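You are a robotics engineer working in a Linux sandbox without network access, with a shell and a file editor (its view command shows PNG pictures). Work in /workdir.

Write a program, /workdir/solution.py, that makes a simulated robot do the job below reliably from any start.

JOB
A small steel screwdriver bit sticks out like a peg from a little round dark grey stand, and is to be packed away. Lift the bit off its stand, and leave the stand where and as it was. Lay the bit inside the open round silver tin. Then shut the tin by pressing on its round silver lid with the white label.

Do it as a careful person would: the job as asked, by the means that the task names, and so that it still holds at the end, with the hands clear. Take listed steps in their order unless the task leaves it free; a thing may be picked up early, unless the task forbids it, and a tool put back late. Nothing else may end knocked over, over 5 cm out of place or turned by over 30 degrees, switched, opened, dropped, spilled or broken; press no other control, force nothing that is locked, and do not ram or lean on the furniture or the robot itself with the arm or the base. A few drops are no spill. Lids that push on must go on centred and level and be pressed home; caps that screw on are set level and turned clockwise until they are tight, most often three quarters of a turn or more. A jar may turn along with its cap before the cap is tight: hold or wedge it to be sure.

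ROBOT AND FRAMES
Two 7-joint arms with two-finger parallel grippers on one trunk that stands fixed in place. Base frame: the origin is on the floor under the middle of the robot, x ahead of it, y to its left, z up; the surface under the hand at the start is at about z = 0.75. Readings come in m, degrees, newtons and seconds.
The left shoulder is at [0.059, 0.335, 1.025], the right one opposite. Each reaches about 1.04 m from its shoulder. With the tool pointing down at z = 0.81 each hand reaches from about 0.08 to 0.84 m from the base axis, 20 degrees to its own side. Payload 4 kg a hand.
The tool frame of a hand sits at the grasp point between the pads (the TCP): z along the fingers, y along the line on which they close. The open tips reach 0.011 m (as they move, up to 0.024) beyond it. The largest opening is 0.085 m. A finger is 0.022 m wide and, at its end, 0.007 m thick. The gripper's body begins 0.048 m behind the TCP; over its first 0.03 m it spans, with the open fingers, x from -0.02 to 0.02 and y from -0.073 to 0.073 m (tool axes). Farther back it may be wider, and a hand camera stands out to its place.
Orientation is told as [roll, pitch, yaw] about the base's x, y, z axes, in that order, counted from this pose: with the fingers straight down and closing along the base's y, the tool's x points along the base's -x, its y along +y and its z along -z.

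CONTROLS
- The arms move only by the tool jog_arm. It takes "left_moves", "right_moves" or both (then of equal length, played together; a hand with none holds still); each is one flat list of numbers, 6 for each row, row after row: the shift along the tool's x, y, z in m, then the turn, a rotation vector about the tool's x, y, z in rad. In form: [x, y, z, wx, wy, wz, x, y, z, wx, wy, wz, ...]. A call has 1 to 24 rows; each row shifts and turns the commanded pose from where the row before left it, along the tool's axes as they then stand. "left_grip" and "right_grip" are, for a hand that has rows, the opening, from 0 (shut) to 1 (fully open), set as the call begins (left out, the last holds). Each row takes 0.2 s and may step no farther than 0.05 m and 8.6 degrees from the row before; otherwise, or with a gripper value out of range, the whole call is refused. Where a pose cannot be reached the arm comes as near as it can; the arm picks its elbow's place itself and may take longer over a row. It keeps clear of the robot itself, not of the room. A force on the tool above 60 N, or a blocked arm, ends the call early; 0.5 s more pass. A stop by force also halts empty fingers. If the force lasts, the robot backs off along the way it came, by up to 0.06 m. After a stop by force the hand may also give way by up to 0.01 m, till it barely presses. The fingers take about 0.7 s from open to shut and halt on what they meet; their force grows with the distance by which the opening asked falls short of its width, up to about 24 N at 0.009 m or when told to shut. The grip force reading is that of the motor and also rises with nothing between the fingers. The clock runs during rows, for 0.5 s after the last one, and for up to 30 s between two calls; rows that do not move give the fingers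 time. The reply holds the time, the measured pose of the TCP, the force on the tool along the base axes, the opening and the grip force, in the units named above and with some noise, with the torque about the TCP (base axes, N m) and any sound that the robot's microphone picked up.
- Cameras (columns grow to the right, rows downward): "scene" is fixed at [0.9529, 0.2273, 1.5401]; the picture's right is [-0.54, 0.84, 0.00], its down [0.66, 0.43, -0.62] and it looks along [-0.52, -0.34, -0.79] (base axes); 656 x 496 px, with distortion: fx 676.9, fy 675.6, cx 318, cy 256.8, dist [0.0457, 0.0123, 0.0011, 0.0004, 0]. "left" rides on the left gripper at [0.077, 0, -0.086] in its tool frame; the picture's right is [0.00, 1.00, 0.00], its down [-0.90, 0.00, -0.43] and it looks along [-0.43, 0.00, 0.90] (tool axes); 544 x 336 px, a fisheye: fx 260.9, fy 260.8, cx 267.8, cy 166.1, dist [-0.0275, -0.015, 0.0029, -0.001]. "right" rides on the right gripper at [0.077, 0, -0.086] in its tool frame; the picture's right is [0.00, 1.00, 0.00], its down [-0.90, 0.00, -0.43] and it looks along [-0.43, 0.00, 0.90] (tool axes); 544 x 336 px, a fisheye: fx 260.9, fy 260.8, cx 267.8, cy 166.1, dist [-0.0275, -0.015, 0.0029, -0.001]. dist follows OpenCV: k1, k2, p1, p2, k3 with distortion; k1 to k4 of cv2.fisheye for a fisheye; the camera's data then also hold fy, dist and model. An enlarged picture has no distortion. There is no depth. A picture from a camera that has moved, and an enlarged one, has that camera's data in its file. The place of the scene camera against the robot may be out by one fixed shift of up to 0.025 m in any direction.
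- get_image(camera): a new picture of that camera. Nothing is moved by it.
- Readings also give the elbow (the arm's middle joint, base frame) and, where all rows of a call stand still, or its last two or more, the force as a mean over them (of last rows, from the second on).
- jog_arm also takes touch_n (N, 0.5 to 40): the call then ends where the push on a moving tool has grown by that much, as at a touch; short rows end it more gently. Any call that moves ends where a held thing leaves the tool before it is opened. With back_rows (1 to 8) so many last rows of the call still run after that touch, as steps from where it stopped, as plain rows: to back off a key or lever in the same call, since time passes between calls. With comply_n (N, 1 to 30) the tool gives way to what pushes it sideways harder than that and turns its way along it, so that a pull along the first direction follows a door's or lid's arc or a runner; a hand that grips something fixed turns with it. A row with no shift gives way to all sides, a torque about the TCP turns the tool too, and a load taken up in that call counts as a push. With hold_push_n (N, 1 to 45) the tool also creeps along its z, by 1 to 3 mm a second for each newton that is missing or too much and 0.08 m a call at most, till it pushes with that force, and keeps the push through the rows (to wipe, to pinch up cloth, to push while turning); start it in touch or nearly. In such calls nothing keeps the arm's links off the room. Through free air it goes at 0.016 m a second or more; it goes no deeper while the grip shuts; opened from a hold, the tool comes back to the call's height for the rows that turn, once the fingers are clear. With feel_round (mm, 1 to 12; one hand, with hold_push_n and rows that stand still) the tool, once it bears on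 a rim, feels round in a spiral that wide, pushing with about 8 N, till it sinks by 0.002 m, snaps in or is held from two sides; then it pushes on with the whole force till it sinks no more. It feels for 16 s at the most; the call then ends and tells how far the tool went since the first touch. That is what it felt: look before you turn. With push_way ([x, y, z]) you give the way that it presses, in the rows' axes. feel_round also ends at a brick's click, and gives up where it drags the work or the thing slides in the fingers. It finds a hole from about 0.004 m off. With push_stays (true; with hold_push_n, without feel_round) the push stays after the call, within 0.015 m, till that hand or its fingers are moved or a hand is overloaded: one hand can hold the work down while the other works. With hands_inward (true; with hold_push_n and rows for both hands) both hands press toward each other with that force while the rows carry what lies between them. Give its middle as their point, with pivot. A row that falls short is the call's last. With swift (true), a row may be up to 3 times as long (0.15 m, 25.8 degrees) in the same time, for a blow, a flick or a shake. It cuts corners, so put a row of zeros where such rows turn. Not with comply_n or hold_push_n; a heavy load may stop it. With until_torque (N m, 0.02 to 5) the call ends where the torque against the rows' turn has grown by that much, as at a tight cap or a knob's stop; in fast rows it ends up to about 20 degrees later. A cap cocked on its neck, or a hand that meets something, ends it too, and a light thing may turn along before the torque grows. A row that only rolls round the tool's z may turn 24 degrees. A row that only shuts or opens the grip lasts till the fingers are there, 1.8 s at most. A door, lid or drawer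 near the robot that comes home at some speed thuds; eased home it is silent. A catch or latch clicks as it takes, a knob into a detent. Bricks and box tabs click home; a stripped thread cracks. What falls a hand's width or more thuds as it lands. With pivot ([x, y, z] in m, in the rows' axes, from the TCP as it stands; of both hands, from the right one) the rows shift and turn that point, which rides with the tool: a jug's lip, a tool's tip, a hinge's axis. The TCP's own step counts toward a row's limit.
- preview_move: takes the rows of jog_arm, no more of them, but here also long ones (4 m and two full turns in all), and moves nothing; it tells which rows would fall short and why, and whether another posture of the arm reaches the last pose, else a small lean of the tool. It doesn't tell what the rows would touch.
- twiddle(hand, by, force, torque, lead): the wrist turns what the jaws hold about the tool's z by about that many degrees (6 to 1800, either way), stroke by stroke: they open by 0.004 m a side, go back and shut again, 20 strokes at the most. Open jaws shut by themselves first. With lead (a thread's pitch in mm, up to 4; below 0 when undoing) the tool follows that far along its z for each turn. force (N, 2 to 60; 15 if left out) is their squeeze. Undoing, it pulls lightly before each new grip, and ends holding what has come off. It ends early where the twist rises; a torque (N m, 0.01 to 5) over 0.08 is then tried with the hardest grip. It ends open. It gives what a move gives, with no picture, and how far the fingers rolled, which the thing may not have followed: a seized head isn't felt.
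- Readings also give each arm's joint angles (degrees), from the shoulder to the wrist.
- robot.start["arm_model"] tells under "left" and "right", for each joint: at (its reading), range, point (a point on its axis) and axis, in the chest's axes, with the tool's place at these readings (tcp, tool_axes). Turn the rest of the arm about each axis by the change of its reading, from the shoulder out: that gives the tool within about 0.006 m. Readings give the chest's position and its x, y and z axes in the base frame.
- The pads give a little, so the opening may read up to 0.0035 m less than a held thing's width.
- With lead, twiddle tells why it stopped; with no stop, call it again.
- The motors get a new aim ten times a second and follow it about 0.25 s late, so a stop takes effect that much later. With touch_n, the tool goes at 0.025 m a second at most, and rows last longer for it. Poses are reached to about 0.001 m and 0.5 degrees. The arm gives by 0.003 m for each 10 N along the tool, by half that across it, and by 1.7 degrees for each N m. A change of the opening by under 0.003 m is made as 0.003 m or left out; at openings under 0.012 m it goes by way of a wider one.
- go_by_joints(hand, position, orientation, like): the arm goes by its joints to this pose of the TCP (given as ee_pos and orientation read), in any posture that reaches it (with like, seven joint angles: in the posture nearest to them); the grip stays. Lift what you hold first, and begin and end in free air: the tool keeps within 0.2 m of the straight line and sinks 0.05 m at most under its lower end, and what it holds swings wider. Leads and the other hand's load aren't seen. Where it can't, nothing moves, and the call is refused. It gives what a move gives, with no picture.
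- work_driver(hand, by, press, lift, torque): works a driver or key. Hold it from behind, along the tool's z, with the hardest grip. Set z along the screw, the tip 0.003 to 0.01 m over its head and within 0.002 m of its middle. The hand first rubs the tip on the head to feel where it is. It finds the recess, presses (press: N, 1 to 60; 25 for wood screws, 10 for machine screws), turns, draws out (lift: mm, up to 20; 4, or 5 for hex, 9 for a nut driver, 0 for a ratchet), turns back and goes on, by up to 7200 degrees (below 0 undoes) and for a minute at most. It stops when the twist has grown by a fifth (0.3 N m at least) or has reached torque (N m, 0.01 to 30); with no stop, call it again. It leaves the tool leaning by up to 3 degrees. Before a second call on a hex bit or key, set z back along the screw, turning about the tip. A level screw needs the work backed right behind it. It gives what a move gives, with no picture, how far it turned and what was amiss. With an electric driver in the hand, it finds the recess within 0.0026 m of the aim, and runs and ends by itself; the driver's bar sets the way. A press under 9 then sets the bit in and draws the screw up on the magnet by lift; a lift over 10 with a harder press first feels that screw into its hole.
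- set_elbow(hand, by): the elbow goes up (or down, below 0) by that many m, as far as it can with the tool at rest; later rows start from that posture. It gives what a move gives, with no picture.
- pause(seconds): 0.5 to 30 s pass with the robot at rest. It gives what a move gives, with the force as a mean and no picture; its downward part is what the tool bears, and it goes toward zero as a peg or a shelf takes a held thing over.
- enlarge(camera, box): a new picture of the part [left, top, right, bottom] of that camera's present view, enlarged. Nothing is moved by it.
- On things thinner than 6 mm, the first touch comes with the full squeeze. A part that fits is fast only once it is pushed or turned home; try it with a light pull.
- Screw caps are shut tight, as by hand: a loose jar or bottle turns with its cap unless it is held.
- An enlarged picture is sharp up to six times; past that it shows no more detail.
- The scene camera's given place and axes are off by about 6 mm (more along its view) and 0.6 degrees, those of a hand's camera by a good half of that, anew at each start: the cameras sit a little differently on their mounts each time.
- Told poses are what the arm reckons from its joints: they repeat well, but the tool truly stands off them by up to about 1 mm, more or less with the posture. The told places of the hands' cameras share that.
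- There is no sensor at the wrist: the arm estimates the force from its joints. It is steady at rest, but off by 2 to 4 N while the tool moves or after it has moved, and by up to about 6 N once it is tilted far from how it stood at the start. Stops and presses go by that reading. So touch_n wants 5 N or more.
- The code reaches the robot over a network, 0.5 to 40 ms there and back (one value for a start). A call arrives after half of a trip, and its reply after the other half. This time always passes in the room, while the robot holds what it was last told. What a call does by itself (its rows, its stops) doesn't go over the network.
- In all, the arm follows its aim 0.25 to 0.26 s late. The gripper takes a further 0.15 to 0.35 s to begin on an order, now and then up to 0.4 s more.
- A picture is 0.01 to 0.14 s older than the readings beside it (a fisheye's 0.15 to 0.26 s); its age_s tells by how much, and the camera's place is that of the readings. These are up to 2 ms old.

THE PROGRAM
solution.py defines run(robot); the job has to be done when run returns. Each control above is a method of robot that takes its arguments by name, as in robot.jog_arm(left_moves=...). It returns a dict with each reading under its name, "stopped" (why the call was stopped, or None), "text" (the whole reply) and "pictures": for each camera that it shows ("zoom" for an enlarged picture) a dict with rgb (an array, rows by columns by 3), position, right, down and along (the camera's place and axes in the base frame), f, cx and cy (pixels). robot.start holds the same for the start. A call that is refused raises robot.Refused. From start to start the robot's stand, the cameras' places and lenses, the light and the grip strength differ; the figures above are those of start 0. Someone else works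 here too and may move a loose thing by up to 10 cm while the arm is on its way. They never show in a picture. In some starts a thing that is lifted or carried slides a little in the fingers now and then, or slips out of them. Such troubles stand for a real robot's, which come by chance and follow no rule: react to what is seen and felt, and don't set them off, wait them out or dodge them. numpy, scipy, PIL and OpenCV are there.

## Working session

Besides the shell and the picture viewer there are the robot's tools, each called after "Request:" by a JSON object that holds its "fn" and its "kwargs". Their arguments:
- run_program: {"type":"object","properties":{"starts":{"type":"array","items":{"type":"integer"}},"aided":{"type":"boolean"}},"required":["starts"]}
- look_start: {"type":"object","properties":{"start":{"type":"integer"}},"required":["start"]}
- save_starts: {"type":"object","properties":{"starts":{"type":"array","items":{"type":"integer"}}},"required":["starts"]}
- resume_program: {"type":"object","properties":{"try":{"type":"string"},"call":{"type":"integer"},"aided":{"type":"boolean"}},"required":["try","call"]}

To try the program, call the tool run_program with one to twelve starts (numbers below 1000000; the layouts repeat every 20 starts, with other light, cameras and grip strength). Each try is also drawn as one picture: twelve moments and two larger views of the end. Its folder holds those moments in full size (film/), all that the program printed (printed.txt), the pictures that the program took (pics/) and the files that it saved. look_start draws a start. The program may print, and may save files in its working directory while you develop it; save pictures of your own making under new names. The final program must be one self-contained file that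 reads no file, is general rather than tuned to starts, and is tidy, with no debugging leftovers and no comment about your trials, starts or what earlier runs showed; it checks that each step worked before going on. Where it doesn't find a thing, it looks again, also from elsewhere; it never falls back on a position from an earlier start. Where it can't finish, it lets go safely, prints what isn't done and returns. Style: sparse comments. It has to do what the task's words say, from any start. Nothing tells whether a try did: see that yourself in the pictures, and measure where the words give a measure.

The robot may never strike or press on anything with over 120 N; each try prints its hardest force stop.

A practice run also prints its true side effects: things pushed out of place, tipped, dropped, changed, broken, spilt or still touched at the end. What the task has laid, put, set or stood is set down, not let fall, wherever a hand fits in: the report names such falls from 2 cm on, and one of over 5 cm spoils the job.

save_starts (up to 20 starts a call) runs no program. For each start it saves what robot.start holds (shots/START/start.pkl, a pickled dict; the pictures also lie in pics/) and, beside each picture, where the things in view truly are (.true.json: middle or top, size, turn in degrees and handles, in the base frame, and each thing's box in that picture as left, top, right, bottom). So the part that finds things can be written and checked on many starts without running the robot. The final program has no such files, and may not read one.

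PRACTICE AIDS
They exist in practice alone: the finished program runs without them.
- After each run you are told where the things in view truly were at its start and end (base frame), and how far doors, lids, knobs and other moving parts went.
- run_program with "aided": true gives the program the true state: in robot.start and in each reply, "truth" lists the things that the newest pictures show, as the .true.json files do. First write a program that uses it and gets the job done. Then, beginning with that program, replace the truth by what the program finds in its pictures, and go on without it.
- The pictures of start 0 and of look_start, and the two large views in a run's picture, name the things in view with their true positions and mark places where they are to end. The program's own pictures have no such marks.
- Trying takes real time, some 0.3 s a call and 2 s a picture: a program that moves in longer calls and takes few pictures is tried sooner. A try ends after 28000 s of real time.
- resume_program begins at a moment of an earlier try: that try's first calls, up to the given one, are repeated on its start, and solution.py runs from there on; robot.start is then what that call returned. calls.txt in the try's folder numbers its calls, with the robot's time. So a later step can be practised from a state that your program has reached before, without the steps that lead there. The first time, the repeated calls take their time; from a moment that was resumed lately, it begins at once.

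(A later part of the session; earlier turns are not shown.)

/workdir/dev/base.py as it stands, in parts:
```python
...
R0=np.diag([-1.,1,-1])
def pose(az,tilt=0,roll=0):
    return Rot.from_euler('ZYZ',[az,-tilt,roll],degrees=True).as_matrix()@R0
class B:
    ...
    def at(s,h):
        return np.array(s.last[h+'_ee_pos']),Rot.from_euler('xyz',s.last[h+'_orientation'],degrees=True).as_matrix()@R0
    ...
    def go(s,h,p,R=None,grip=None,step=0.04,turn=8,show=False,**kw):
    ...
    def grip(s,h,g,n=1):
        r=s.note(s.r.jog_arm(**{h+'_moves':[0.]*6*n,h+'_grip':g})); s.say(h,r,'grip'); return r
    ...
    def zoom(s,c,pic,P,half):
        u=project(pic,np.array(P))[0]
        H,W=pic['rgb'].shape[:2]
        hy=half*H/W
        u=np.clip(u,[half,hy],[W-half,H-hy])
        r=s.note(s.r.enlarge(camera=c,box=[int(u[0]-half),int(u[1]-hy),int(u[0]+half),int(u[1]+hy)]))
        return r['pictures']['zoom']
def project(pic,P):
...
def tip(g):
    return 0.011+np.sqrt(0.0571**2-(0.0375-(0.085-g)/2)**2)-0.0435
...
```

View /workdir/pics/m1.png

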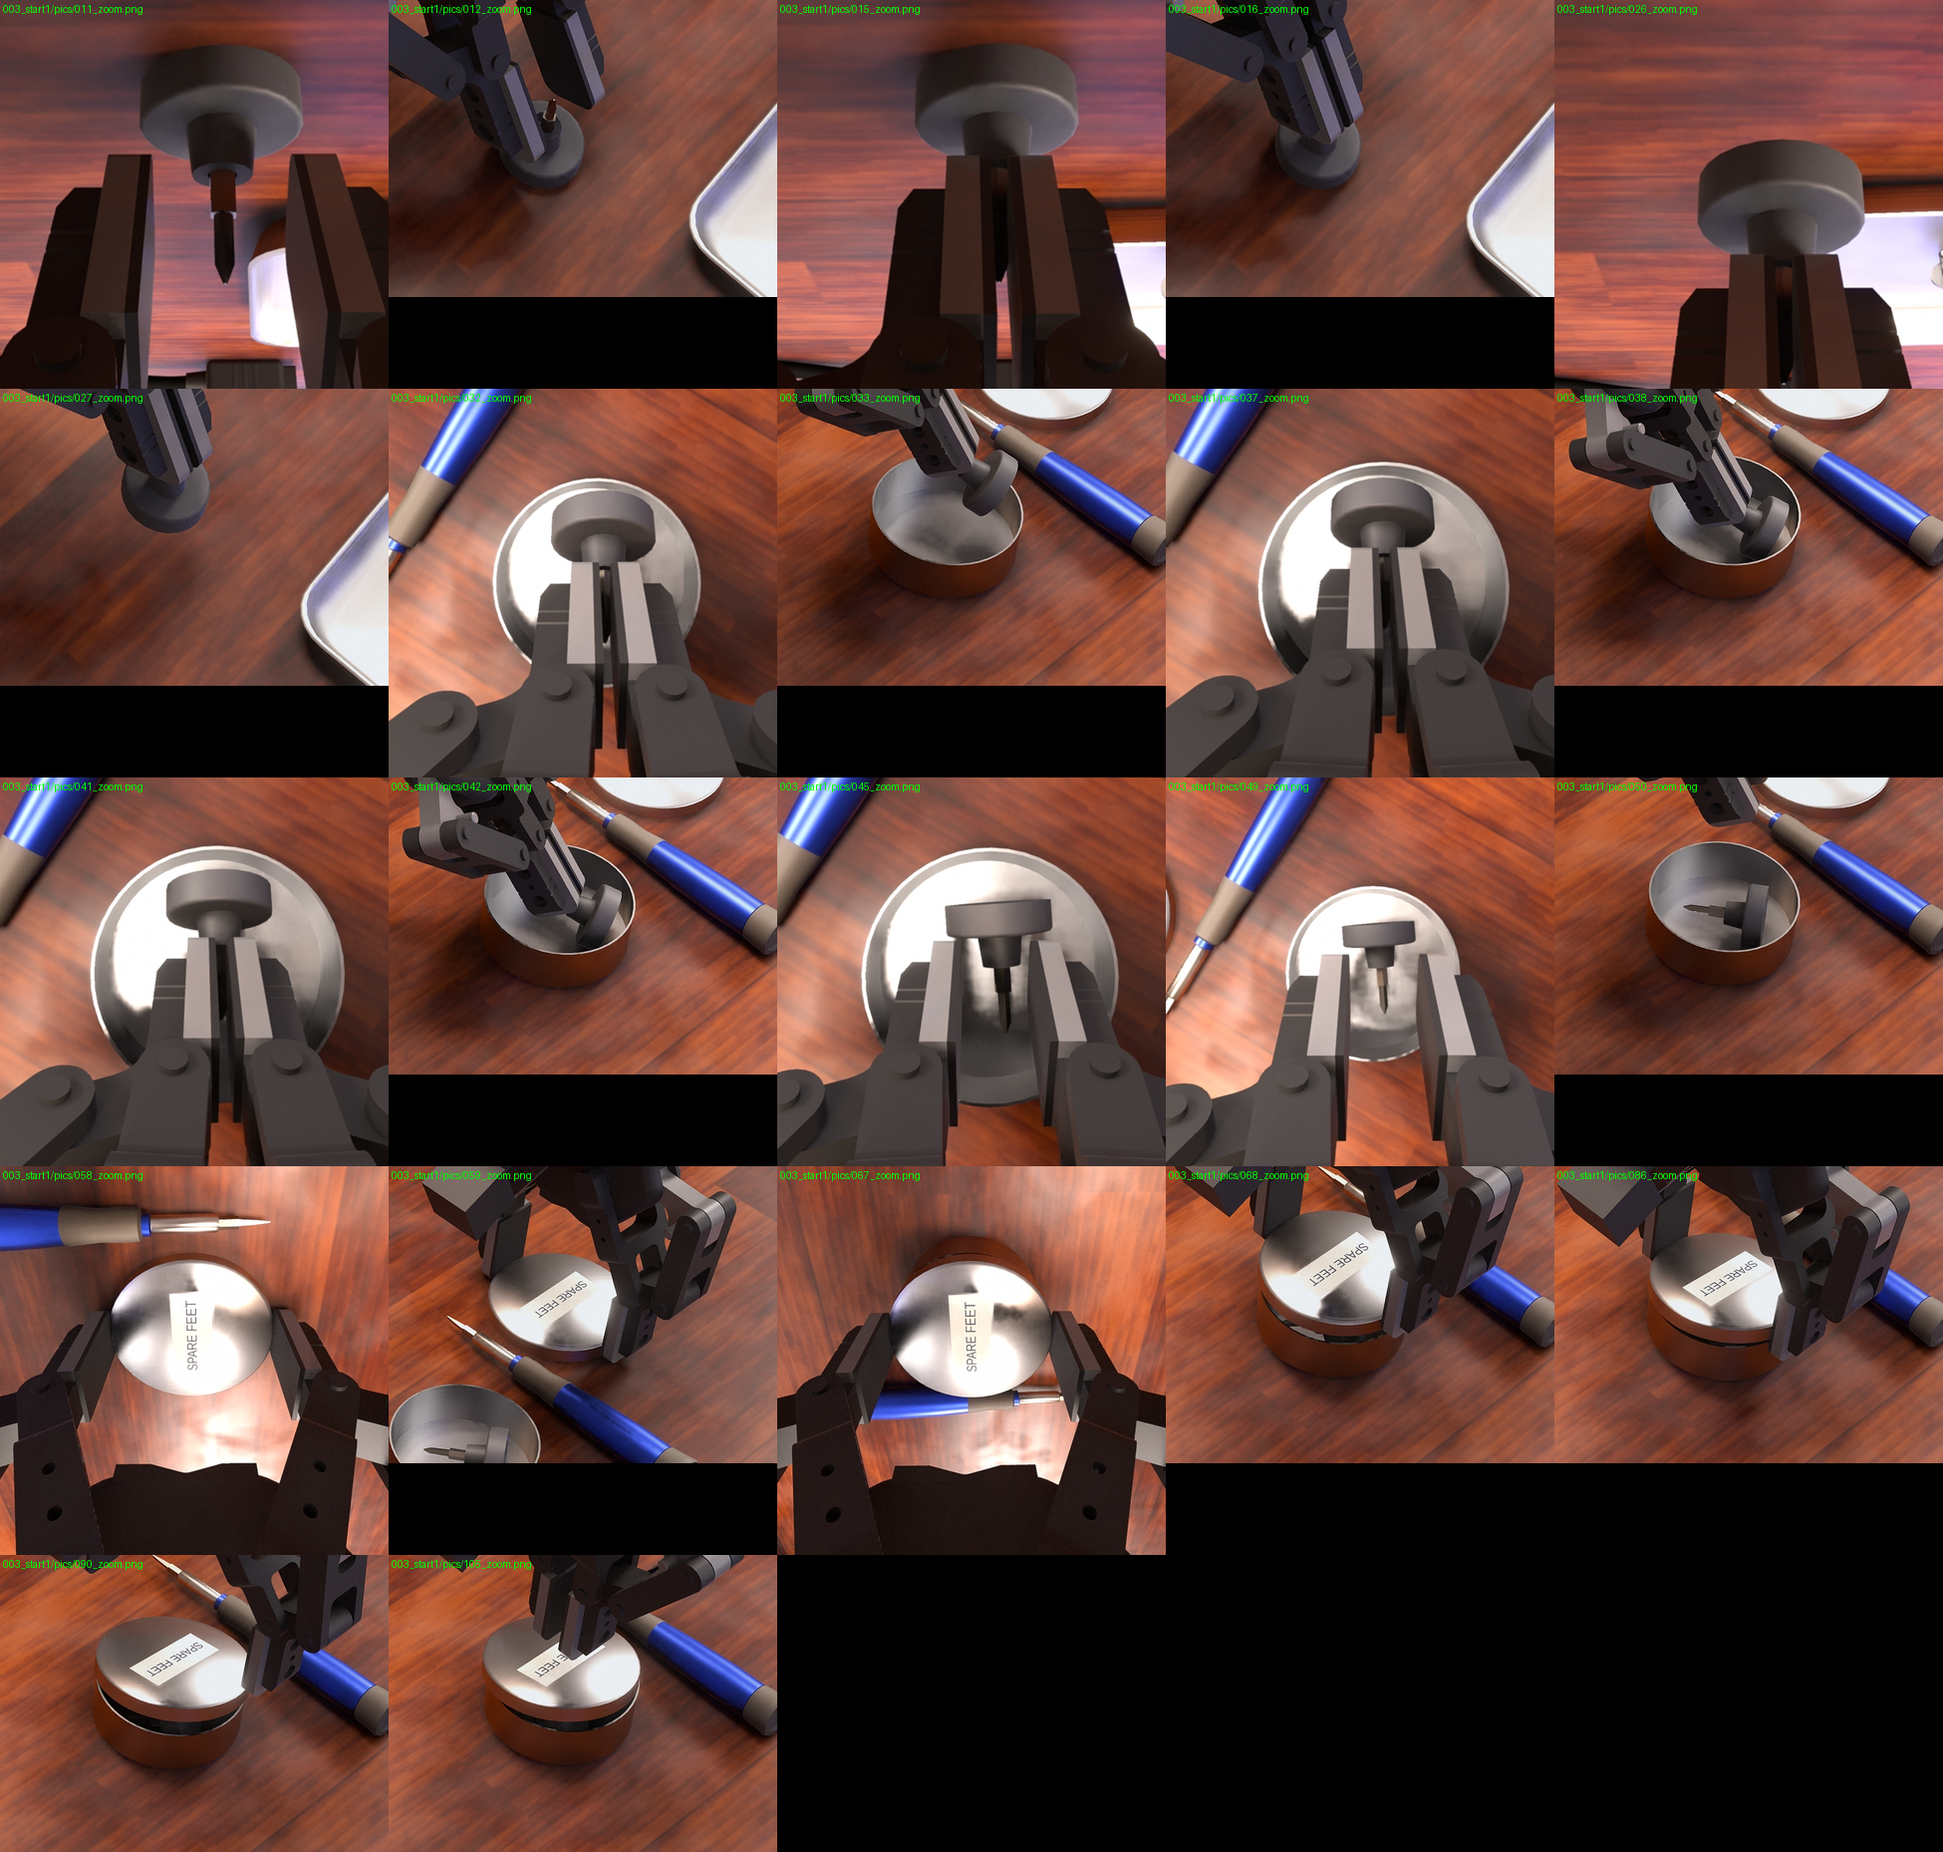

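```bash
cd /workdir; python3 -c "
import pickle,numpy as np,sys
sys.path.insert(0,'dev')
from base import *
np.set_printoptions(precision=3,suppress=True,linewidth=200)
for s in range(20):
    d=pickle.load(open(f'shots/{s}/start.pkl','rb'))
    o=[]
    for h in ['left','right']:
        p=d['pictures'][h];R=Rot.from_euler('xyz',d[h+'_orientation'],degrees=True).as_matrix()@R0
        o+=[R.T@(p['position']-d[h+'_ee_pos']),R.T@p['along'],R.T@p['right'],p['f'],p['model'],d[h+'_joint angles'][6]]
    print(s,*o,d['pictures']['scene']['f'])
"
python3 - <<'E'
import pickle
from PIL import Image
W=Image.new('RGB',(1800,1200))
for i,(s,box) in enumerate([(19,(60,0,260,200)),(12,(0,60,240,300)),(11,(456,100,656,300)),(14,(456,180,656,380)),(16,(0,60,240,300)),(8,(456,260,656,460))]):
    im=Image.fromarray(pickle.load(open(f'/workdir/shots/{s}/start.pkl','rb'))['pictures']['scene']['rgb']).crop(box).resize((600,600),Image.LANCZOS).point(lambda v:255*(v/255)**0.6)
    W.paste(im,((i%3)*600,(i//3)*600))
W.save('/workdir/pics/m2.png')
E
```

```text
0 [ 0.077 -0.001 -0.086] [-0.43   0.     0.903] [-0.  1. -0.] 260.9 fisheye 150.8 [ 0.076 -0.    -0.085] [-0.43   0.     0.903] [ 0.  1. -0.] 260.9 fisheye 145.6 676.9
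1 [ 0.078 -0.    -0.086] [-0.432  0.002  0.902] [ 0.003  1.    -0.001] 260.9 fisheye 149.8 [ 0.077 -0.001 -0.086] [-0.431  0.002  0.903] [ 0.002  1.    -0.001] 260.9 fisheye 142.8 548.2
2 [ 0.078  0.    -0.086] [-0.429 -0.     0.903] [-0.001  1.     0.   ] 260.9 fisheye 144.7 [ 0.078  0.    -0.086] [-0.43   0.     0.903] [-0.  1. -0.] 260.9 fisheye 139.3 536.1
3 [ 0.077 -0.    -0.086] [-0.429 -0.     0.903] [-0.  1.  0.] 260.9 fisheye 159.2 [ 0.077 -0.001 -0.086] [-0.429 -0.001  0.903] [-0.001  1.     0.   ] 260.9 fisheye 143.9 546.4
4 [ 0.076  0.001 -0.086] [-0.431 -0.     0.903] [-0.  1.  0.] 260.9 fisheye 146.7 [ 0.077  0.001 -0.085] [-0.431  0.     0.902] [-0.  1. -0.] 260.9 fisheye 143.6 537.4
5 [ 0.077 -0.001 -0.086] [-0.431 -0.     0.902] [0.    1.    0.001] 260.9 fisheye 150.7 [ 0.077 -0.001 -0.085] [-0.431 -0.     0.902] [0. 1. 0.] 260.9 fisheye -139.3 585.6
6 [ 0.077 -0.001 -0.086] [-0.43   0.001  0.903] [-0.     1.    -0.001] 260.9 fisheye 149.1 [ 0.076 -0.001 -0.085] [-0.431  0.     0.903] [-0.     1.    -0.001] 260.9 fisheye 139.7 537.4
7 [ 0.077 -0.001 -0.086] [-0.43   0.     0.903] [0.001 1.    0.   ] 260.9 fisheye 150.2 [ 0.076 -0.001 -0.086] [-0.43  -0.     0.903] [-0.  1.  0.] 260.9 fisheye 142.1 532.0
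8 [ 0.077 -0.001 -0.086] [-0.43   0.001  0.903] [ 0.001  1.    -0.   ] 260.9 fisheye 135.6 [ 0.076 -0.001 -0.085] [-0.43   0.     0.903] [0.002 1.    0.001] 260.9 fisheye -139.7 554.7
9 [ 0.076 -0.    -0.086] [-0.43   0.     0.903] [0.001 1.    0.   ] 260.9 fisheye 146.2 [ 0.076  0.001 -0.085] [-0.43   0.     0.903] [0.002 1.    0.001] 260.9 fisheye -135.9 603.1
10 [ 0.077 -0.    -0.086] [-0.431 -0.001  0.902] [-0.     1.     0.001] 260.9 fisheye 143.5 [ 0.077 -0.001 -0.086] [-0.431 -0.002  0.903] [-0.001  1.     0.001] 260.9 fisheye 142.1 583.1
11 [ 0.076  0.001 -0.086] [-0.43   0.001  0.903] [ 0.001  1.    -0.   ] 260.9 fisheye 152.4 [ 0.077  0.001 -0.085] [-0.431  0.     0.902] [-0.001  1.    -0.001] 260.9 fisheye 143.5 676.9
12 [ 0.077 -0.001 -0.086] [-0.43   0.001  0.903] [-0.001  1.    -0.001] 260.9 fisheye 138.5 [ 0.076 -0.001 -0.085] [-0.43   0.001  0.903] [-0.     1.    -0.001] 260.9 fisheye 142.6 676.9
13 [ 0.078 -0.    -0.086] [-0.429 -0.     0.903] [-0.002  1.    -0.   ] 260.9 fisheye 147.2 [ 0.078 -0.001 -0.085] [-0.43  -0.001  0.903] [0.    1.    0.001] 260.9 fisheye 142.2 549.3
14 [ 0.078  0.001 -0.086] [-0.432  0.001  0.902] [ 0.001  1.    -0.   ] 260.9 fisheye 149.6 [ 0.078 -0.    -0.085] [-0.432  0.002  0.902] [ 0.001  1.    -0.002] 260.9 fisheye 139.7 676.9
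15 [ 0.077  0.001 -0.086] [-0.431  0.001  0.902] [ 0.001  1.    -0.001] 260.9 fisheye 160.3 [ 0.078  0.    -0.085] [-0.431  0.001  0.902] [-0.     1.    -0.001] 260.9 fisheye 140.9 562.7
16 [ 0.078 -0.    -0.086] [-0.43   0.001  0.903] [-0.     1.    -0.002] 260.9 fisheye 130.6 [ 0.078 -0.001 -0.085] [-0.43   0.001  0.903] [-0.     1.    -0.001] 260.9 fisheye 142.2 526.3
17 [ 0.077 -0.001 -0.086] [-0.429  0.001  0.903] [-0.001  1.    -0.001] 260.9 fisheye -160.8 [ 0.076 -0.001 -0.086] [-0.429 -0.     0.903] [-0.001  1.    -0.   ] 260.9 fisheye 142.7 535.6
18 [ 0.078  0.001 -0.086] [-0.43   0.001  0.903] [-0.     1.    -0.001] 260.9 fisheye 163.0 [ 0.078  0.    -0.085] [-0.43   0.     0.903] [-0.  1. -0.] 260.9 fisheye -135.0 593.3
19 [ 0.076  0.    -0.086] [-0.429  0.     0.903] [-0.  1. -0.] 260.9 fisheye 161.0 [ 0.076  0.    -0.086] [-0.429 -0.     0.903] [0.    1.    0.001] 260.9 fisheye 145.0 602.0
```

View /workdir/pics/m2.png

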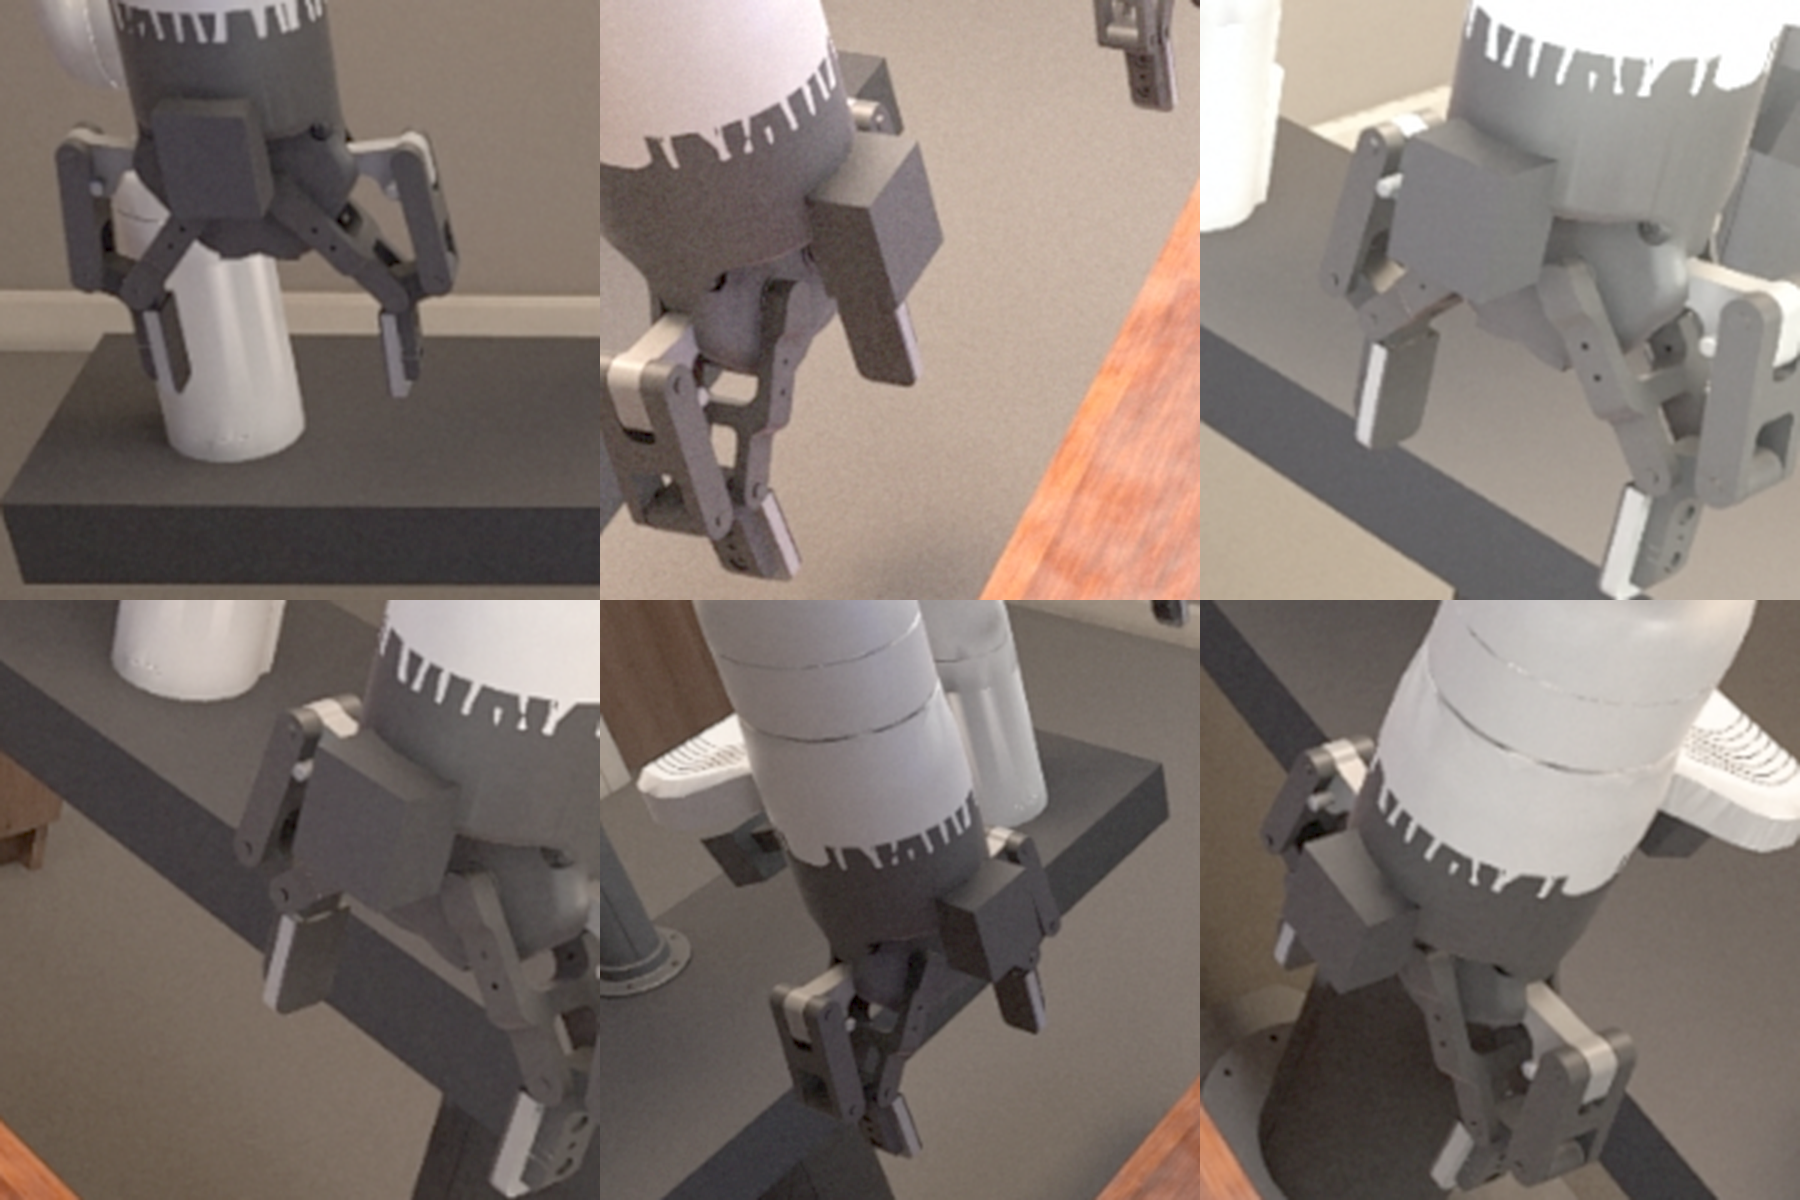

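```bash
cd /workdir; cat dev/base.py > solution.py; cat >> solution.py <<'E'
def run(robot):
    b=B(robot)
    sc=robot.start['pictures']['scene']
    h='right'
    P=np.array([0.6,-0.1,0.92])
    out=[]
    b.go('left',[0.4,0.45,1.05],pose(0))
    v=P+[0,0,0.05]-sc['position'];v/=np.linalg.norm(v)
    az=np.degrees(np.arctan2(-v[1],-v[0]));el=np.degrees(np.arcsin(-v[2]))
    for roll,g in ((0,0.05),(-90,0.05),(-179,0.33)):
        R=pose(az,el,roll)
        b.go(h,P,R,grip=g)
        b.grip(h,g,4)
        for c,half in ((-0.08,110),(-0.02,54)):
            z=b.zoom('scene',sc,P+R[:,2]*c,half)
            out.append((z,b.at(h)))
    pickle.dump(out,open('geo.pkl','wb'))
E
```

```text
(no output)
```

Request:
{"fn": "run_program", "kwargs": {"starts": [19]}}

```text
start 19: the program ran to its end; ended at 13 s after 13 calls; force stops 0; side effects: none; picture: runs/004_start19/film.png
truly, at the start (base frame, m): bit stand middle [0.825, -0.1, 0.758], turned -90.0 degrees; cross bit middle [0.825, -0.1, 0.771], turned -90.0 degrees; spares tin middle [0.63, 0.07, 0.761], turned -90.0 degrees; tin lid middle [0.59, 0.18, 0.754], turned -90.0 degrees; precision screwdriver middle [0.64, 0.134, 0.757], turned 83.0 degrees; video lead plug middle [0.77, -0.271, 0.755], turned 0.0 degrees; lens cap middle [0.783, 0.317, 0.822], turned -78.0 degrees; cross-head screwdriver middle [0.454, -0.45, 0.761], turned -90.0 degrees; focus ring middle [0.792, 0.319, 0.822], turned to 20.0 degrees (shut 0.0, open 120.0); tilt foot middle [0.826, 0.394, 0.857], turned -78.0 degrees; rubber foot middle [0.88, 0.305, 0.868], turned -78.0 degrees
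truly, at the end (base frame, m): bit stand middle [0.825, -0.1, 0.758], turned -90.0 degrees; cross bit middle [0.825, -0.1, 0.771], turned -90.0 degrees; spares tin middle [0.63, 0.07, 0.761], turned -90.0 degrees; flat bit middle [0.575, 0.134, 0.755], turned 83.0 degrees; precision screwdriver middle [0.64, 0.134, 0.757], turned 83.0 degrees; video lead plug middle [0.77, -0.271, 0.755], turned 0.0 degrees; tin lid middle [0.59, 0.18, 0.754], turned -90.0 degrees; mounting screw middle [0.893, -0.041, 0.758], turned 49.0 degrees; mounting screw middle [0.901, -0.022, 0.758], turned -86.0 degrees; mounting screw middle [0.91, -0.051, 0.758], turned -21.0 degrees; screw dish middle [0.915, -0.045, 0.756], turned -86.0 degrees; mounting screw middle [0.919, -0.03, 0.758], turned -130.0 degrees; cross-head screwdriver middle [0.454, -0.45, 0.761], turned -90.0 degrees; video lead middle [0.856, -0.395, 0.753]; video lead plug middle [0.965, -0.271, 0.755], turned 0.0 degrees; outer pliers handle middle [0.929, 0.135, 0.756], turned to -0.0 degrees (shut 0.0, open 172.0)
truly, parts that move: focus ring turns from 0 (shut) to 120 (open) degrees: 20 at the start, 20 to 20 on the way, 20 at the end; outer pliers handle turns from 0 (shut) to 172 (open) degrees: -0 at the start, -0 to -0 on the way, -0 at the end; inner pliers handle turns from 0 (shut) to 172 (open) degrees: -0 at the start, -0 to -0 on the way, -0 at the end
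go [0.4  0.45 1.05] left 1.8 [0.4001, 0.45, 1.0509] [-0.1, -0.2, -0.1] F [-0.5, -0.9, -0.9] gap 0.0851 0.1 q [-74.6, 22.4, -75.9, 95.8, 22.0, 79.1, 175.5] None [] []
go [ 0.6  -0.1   0.92] right 3.5 [0.6001, -0.1, 0.9202] [0.1, -33.0, 12.6] F [0.7, 0.3, 2.7] gap 0.0045 0.1 q [12.6, 29.5, -20.4, 105.6, 54.4, 22.3, 118.0] None [] []
grip right 4.8 [0.6002, -0.0998, 0.9202] [0.1, -33.1, 12.6] F [0.7, 0.3, 2.5] gap 0.0045 0.0 q [12.7, 29.5, -20.3, 105.6, 54.5, 22.2, 117.8] None [] []
go [ 0.6  -0.1   0.92] right 7.7 [0.5999, -0.0994, 0.9205] [33.1, -0.1, -76.9] F [0.9, -0.2, 1.8] gap 0.0045 0.0 q [27.6, 27.6, 0.8, 106.2, 28.0, 15.6, 51.2] None [] []
grip right 9.0 [0.5999, -0.0997, 0.9201] [33.1, -0.2, -76.7] F [0.8, -0.2, 1.8] gap 0.0045 0.1 q [27.6, 27.6, 0.8, 106.2, 28.1, 15.6, 51.3] None [] []
go [ 0.6  -0.1   0.92] right 11.9 [0.5997, -0.1, 0.9198] [0.2, 33.3, -166.3] F [1.2, 1.0, 2.1] gap 0.0285 0.1 q [40.4, 28.1, 19.0, 107.1, -7.9, 13.5, -5.3] None [] []
grip right 13.2 [0.5999, -0.1001, 0.9203] [0.3, 33.3, -166.1] F [1.2, 0.6, 2.1] gap 0.0285 0.0 q [40.4, 28.1, 19.0, 107.1, -7.8, 13.5, -5.3] None [] []
```

```bash
cd /workdir; ls runs/004_start19; python3 - <<'E'
import pickle,sys,glob
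sys.path.insert(0,'dev')
from base import *
out=pickle.load(open(glob.glob('runs/004_start19/**/geo.pkl',recursive=True)[0],'rb'))
ims=[]
for k,(z,(P,R)) in enumerate(out):
    ax=0 if k//2==1 else 1
    s=0.0004 if k%2==0 else 0.0002
    z0=-0.21 if k%2==0 else -0.085
    u,v=np.meshgrid((np.arange(640)-320)*s,np.arange(640)*s+z0)
    W=P+u[...,None]*R[:,ax]+v[...,None]*R[:,2]
    m=project(z,W).astype(np.float32)
    im=cv2.remap(z['rgb'],m[...,0],m[...,1],cv2.INTER_LINEAR)
    im=(255*(im/255)**0.5).astype(np.uint8)
    st=0.02 if k%2==0 else 0.01
    for t in np.arange(-0.2,0.2,st):
        x=int(round(320+t/s));y=int(round((t-z0)/s))
        ov=im.copy();cv2.line(ov,(x,0),(x,640),(0,255,0),1);cv2.line(ov,(0,y),(640,y),(0,255,0),1);im=cv2.addWeighted(im,0.75,ov,0.25,0)
        cv2.putText(im,'%d'%round(t*1000),(x-10,12),0,0.4,(255,255,0));cv2.putText(im,'%d'%round(t*1000),(2,y+4),0,0.4,(255,255,0))
    ims.append(im)
cv2.imwrite('pics/m1.png',np.vstack([np.hstack(ims[0::2]),np.hstack(ims[1::2])])[...,::-1])
E
```

```text
calls.txt
film
film.png
geo.pkl
pics
printed.txt
solution.py
```

View /workdir/pics/m1.png

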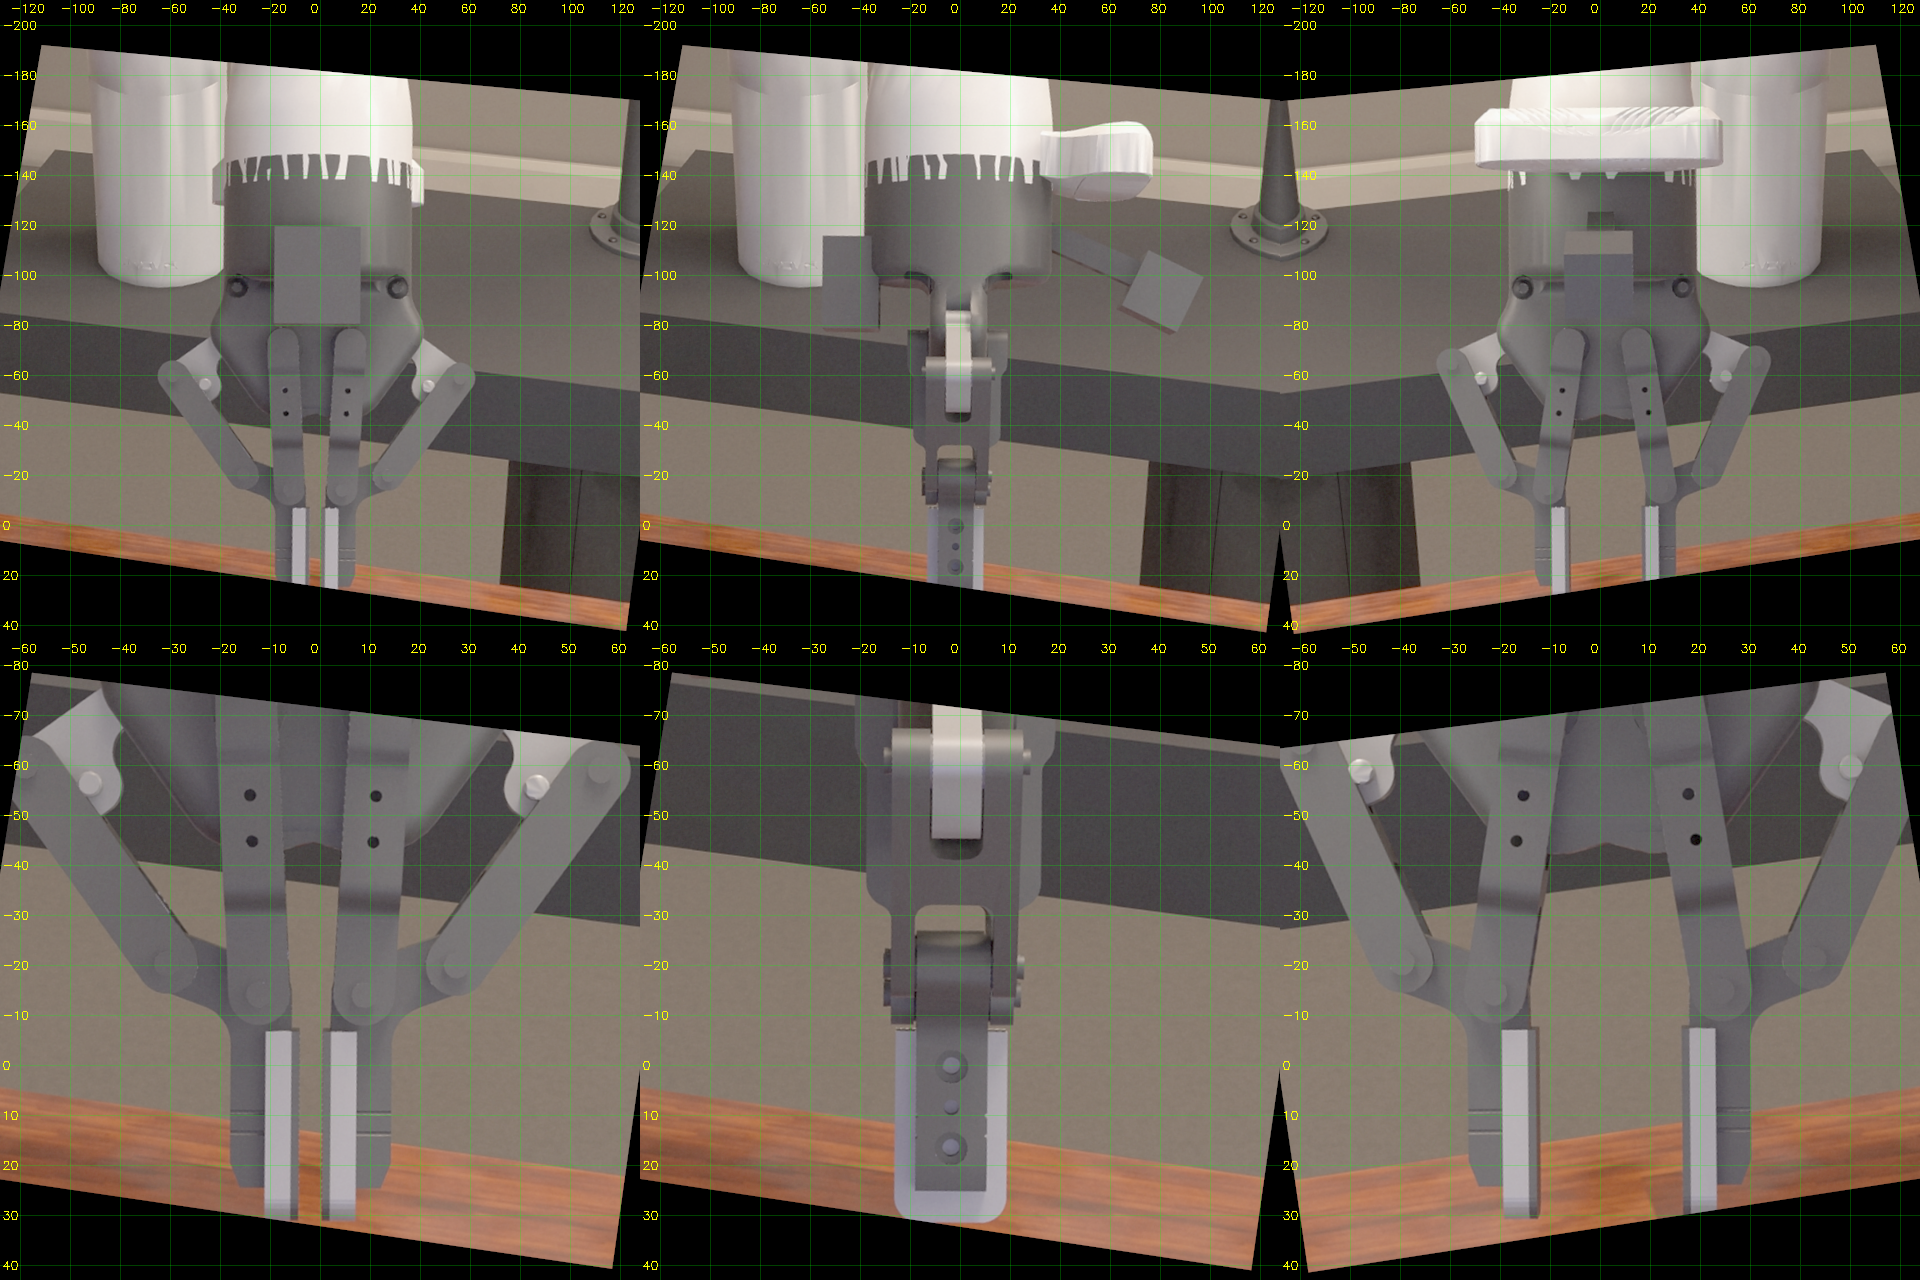

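```bash
cd /workdir; cat > dev/clear.py <<'E'
import numpy as np,sys
sys.path.insert(0,'/workdir/dev')
from base import pose,tip,Rot
from scipy.optimize import differential_evolution
def boxes(g):
    t=tip(g)*1000;h=g*500;B=[]
    def add(n,x,y,z,R=np.eye(3)):
        B.append((n,np.array([np.mean(x),np.mean(y),np.mean(z)])/1e3,np.array([np.ptp(x),np.ptp(y),np.ptp(z)])/2e3,R))
    def link(n,w,a,b,r):
        a=np.array(a,float);b=np.array(b,float);d=b-a;L=np.linalg.norm(d);d/=L
        R=np.array([[1,0,0],[0,d[1],d[0]],[0,-d[0],d[1]]])
        B.append((n,np.r_[0,(a+b)/2]/1e3,np.array([w,r,L/2+r*0.7])/1e3,R))
    for s in (1,-1):
        add('pad',(-11,11),(s*h,s*(h+7)),(t-38,t))
        add('brk',(-7,7),(s*h,s*(h+13.7)),(t-42,t-6))
        link('fol',13,(s*(h+8),t-45),(s*(h+27),t-51),6.5)
        link('cpl',13,(s*(h+27),t-51),(s*(57+h*0.15),-65-h*0.3),6.5)
        link('spr',19,(s*(h+8)*0.7+s*13*0.3,t-62),(s*13,-79),6.5)
    add('base',(-14,14),(-42,42),(-105,-68));add('palm',(-14,14),(-25,25),(-70,-49))
    for a in (0,30,60):
        B.append(('cyl',np.array([0,0,-0.2]),np.array([0.039,0.012,0.096]),Rot.from_euler('z',a,degrees=True).as_matrix()))
        B.append(('cyl',np.array([0,0,-0.2]),np.array([0.012,0.039,0.096]),Rot.from_euler('z',a,degrees=True).as_matrix()))
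    add('back',(-55,-32),(-17,17),(-122,-84))
    B.append(('cam',np.array([.082,0,-.098]),np.array([.0125,.0125,.0125]),Rot.from_euler('y',-25,degrees=True).as_matrix()))
    add('vis',(35,77),(-46,46),(-166,-140))
    return B
def cloud(B):
    P=[];N=[]
    for n,c,h,R in B:
        k=[np.linspace(-1,1,int(min(12,max(2,2*x/0.003+1)))) for x in h]
        G=np.stack(np.meshgrid(*k,indexing='ij'),-1).reshape(-1,3)
        G=G[(np.abs(G)>0.999).sum(1)>=2]
        P.append((G*h)@R.T+c);N+=[n]*len(G)
    return np.vstack(P),np.array(N)
def sdf(B,P):
    D=[]
    for n,c,h,R in B:
        q=np.abs((P-c)@R)-h
        D.append(np.linalg.norm(np.maximum(q,0),axis=1)+np.minimum(q.max(1),0))
    return np.array(D)
BL=boxes(0.028);BR=boxes(0.010);CL,NL=cloud(BL);CR,NR=cloud(BR)
SH={'l':np.array([.059,.335,1.025]),'r':np.array([.059,-.335,1.025])}
def setup(S,al,tl,ar,tr,zc,d,xl=-0.001,rl=180,rr=0):
    S=np.array(S)
    Rl=pose(al,tl,rl);Rr=pose(ar,tr,rr)
    lo=lambda R:0.011*np.sign(-R[2,0])*R[:,0]
    u=lambda a:np.array([np.cos(np.radians(a)),np.sin(np.radians(a)),0])
    pl=np.r_[S,0.751]+u(al)*xl-lo(Rl)-Rl[:,2]*tip(0.028)
    pr=np.r_[S,zc]-u(ar)*d-lo(Rr)-Rr[:,2]*tip(0.004)
    return pl,Rl,pr,Rr
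def ev(pl,Rl,pr,Rr,verbose=False):
    WL=CL@Rl.T+pl;WR=CR@Rr.T+pr
    D1=sdf(BR,(WL-pr)@Rr);D2=sdf(BL,(WR-pl)@Rl)
    fl=np.isin(NL,['pad','brk']);fr=np.isin(NR,['pad','brk'])
    bl=np.isin([b[0] for b in BL],['pad','brk']);br=np.isin([b[0] for b in BR],['pad','brk'])
    fing=min(D1[br][:,fl].min(),D2[bl][:,fr].min())
    D1[np.ix_(br,fl)]=1;D2[np.ix_(bl,fr)]=1
    body=min(D1.min(),D2.min())
    tab=min(WL[~fl,2][np.isin(NL[~fl],['back','cyl','vis','cam'])].min(),WR[~fr,2].min())-0.75
    wl=np.linalg.norm(pl-0.3095*Rl[:,2]-SH['l']);wr=np.linalg.norm(pr-0.3095*Rr[:,2]-SH['r'])
    if verbose:
        i,j=np.unravel_index(D1.argmin(),D1.shape);k,l=np.unravel_index(D2.argmin(),D2.shape)
        print('fing %.1f body %.1f (L%s-R%s %.1f | L%s-R%s %.1f) table %.1f wl %.3f wr %.3f'%(fing*1e3,body*1e3,NL[j],BR[i][0],D1.min()*1e3,BL[k][0],NR[l],D2.min()*1e3,tab*1e3,wl,wr))
    return fing,body,tab,wl,wr
if __name__=='__main__':
  for S in [(0.875,-0.15),(0.825,-0.1),(0.775,-0.15),(0.92,-0.15)]:
    for zc in (0.768,0.774):
        def cost(x):
            f,b,t,wl,wr=ev(*setup(S,*x,zc,0.003))
            return -min(f,b/2,t/2)-0.05*f+max(0,wl-0.722)+max(0,wr-0.722)
        r=differential_evolution(cost,[(-100,0),(30,70),(-30,120),(0,50)],maxiter=25,popsize=8,seed=0,polish=False)
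        print(S,zc,r.x.round(0),end=' ');ev(*setup(S,*r.x,zc,0.003),True)
E
time python3 dev/clear.py
```

```text
(0.875, -0.15) 0.768 [-58.  67.  31.  39.] fing 1.5 body 6.1 (Lspr-Rfol 6.1 | Lspr-Rfol 6.2) table 3.2 wl 0.707 wr 0.646
(0.875, -0.15) 0.774 [-50.  64.  42.  37.] fing 4.4 body 9.2 (Lspr-Rcpl 9.2 | Lspr-Rcpl 9.3) table 8.7 wl 0.687 wr 0.675
(0.825, -0.1) 0.768 [-31.  67.  56.  39.] fing 1.4 body 5.3 (Lspr-Rfol 5.3 | Lspr-Rfol 5.3) table 3.3 wl 0.593 wr 0.656
(0.825, -0.1) 0.774 [-63.  64.  29.  37.] fing 4.3 body 9.1 (Lspr-Rcpl 9.1 | Lspr-Rcpl 9.2) table 8.8 wl 0.666 wr 0.613
(0.775, -0.15) 0.768 [-8. 67. 83. 38.] fing 1.5 body 7.6 (Lspr-Rfol 7.6 | Lspr-Rfol 7.8) table 3.2 wl 0.622 wr 0.692
(0.775, -0.15) 0.774 [-1. 64. 91. 37.] fing 4.3 body 8.9 (Lspr-Rcpl 8.9 | Lspr-Rcpl 9.0) table 8.9 wl 0.650 wr 0.719
(0.92, -0.15) 0.768 [-48.  67.  41.  39.] fing 1.5 body 6.6 (Lspr-Rfol 6.6 | Lspr-Rfol 6.8) table 3.2 wl 0.720 wr 0.710
(0.92, -0.15) 0.774 [-46.  64.  45.  38.] fing 4.2 body 8.7 (Lspr-Rcpl 8.7 | Lspr-Rcpl 8.7) table 8.6 wl 0.719 wr 0.722
real	0m43.290s
user	0m42.937s
sys	0m0.439s
```

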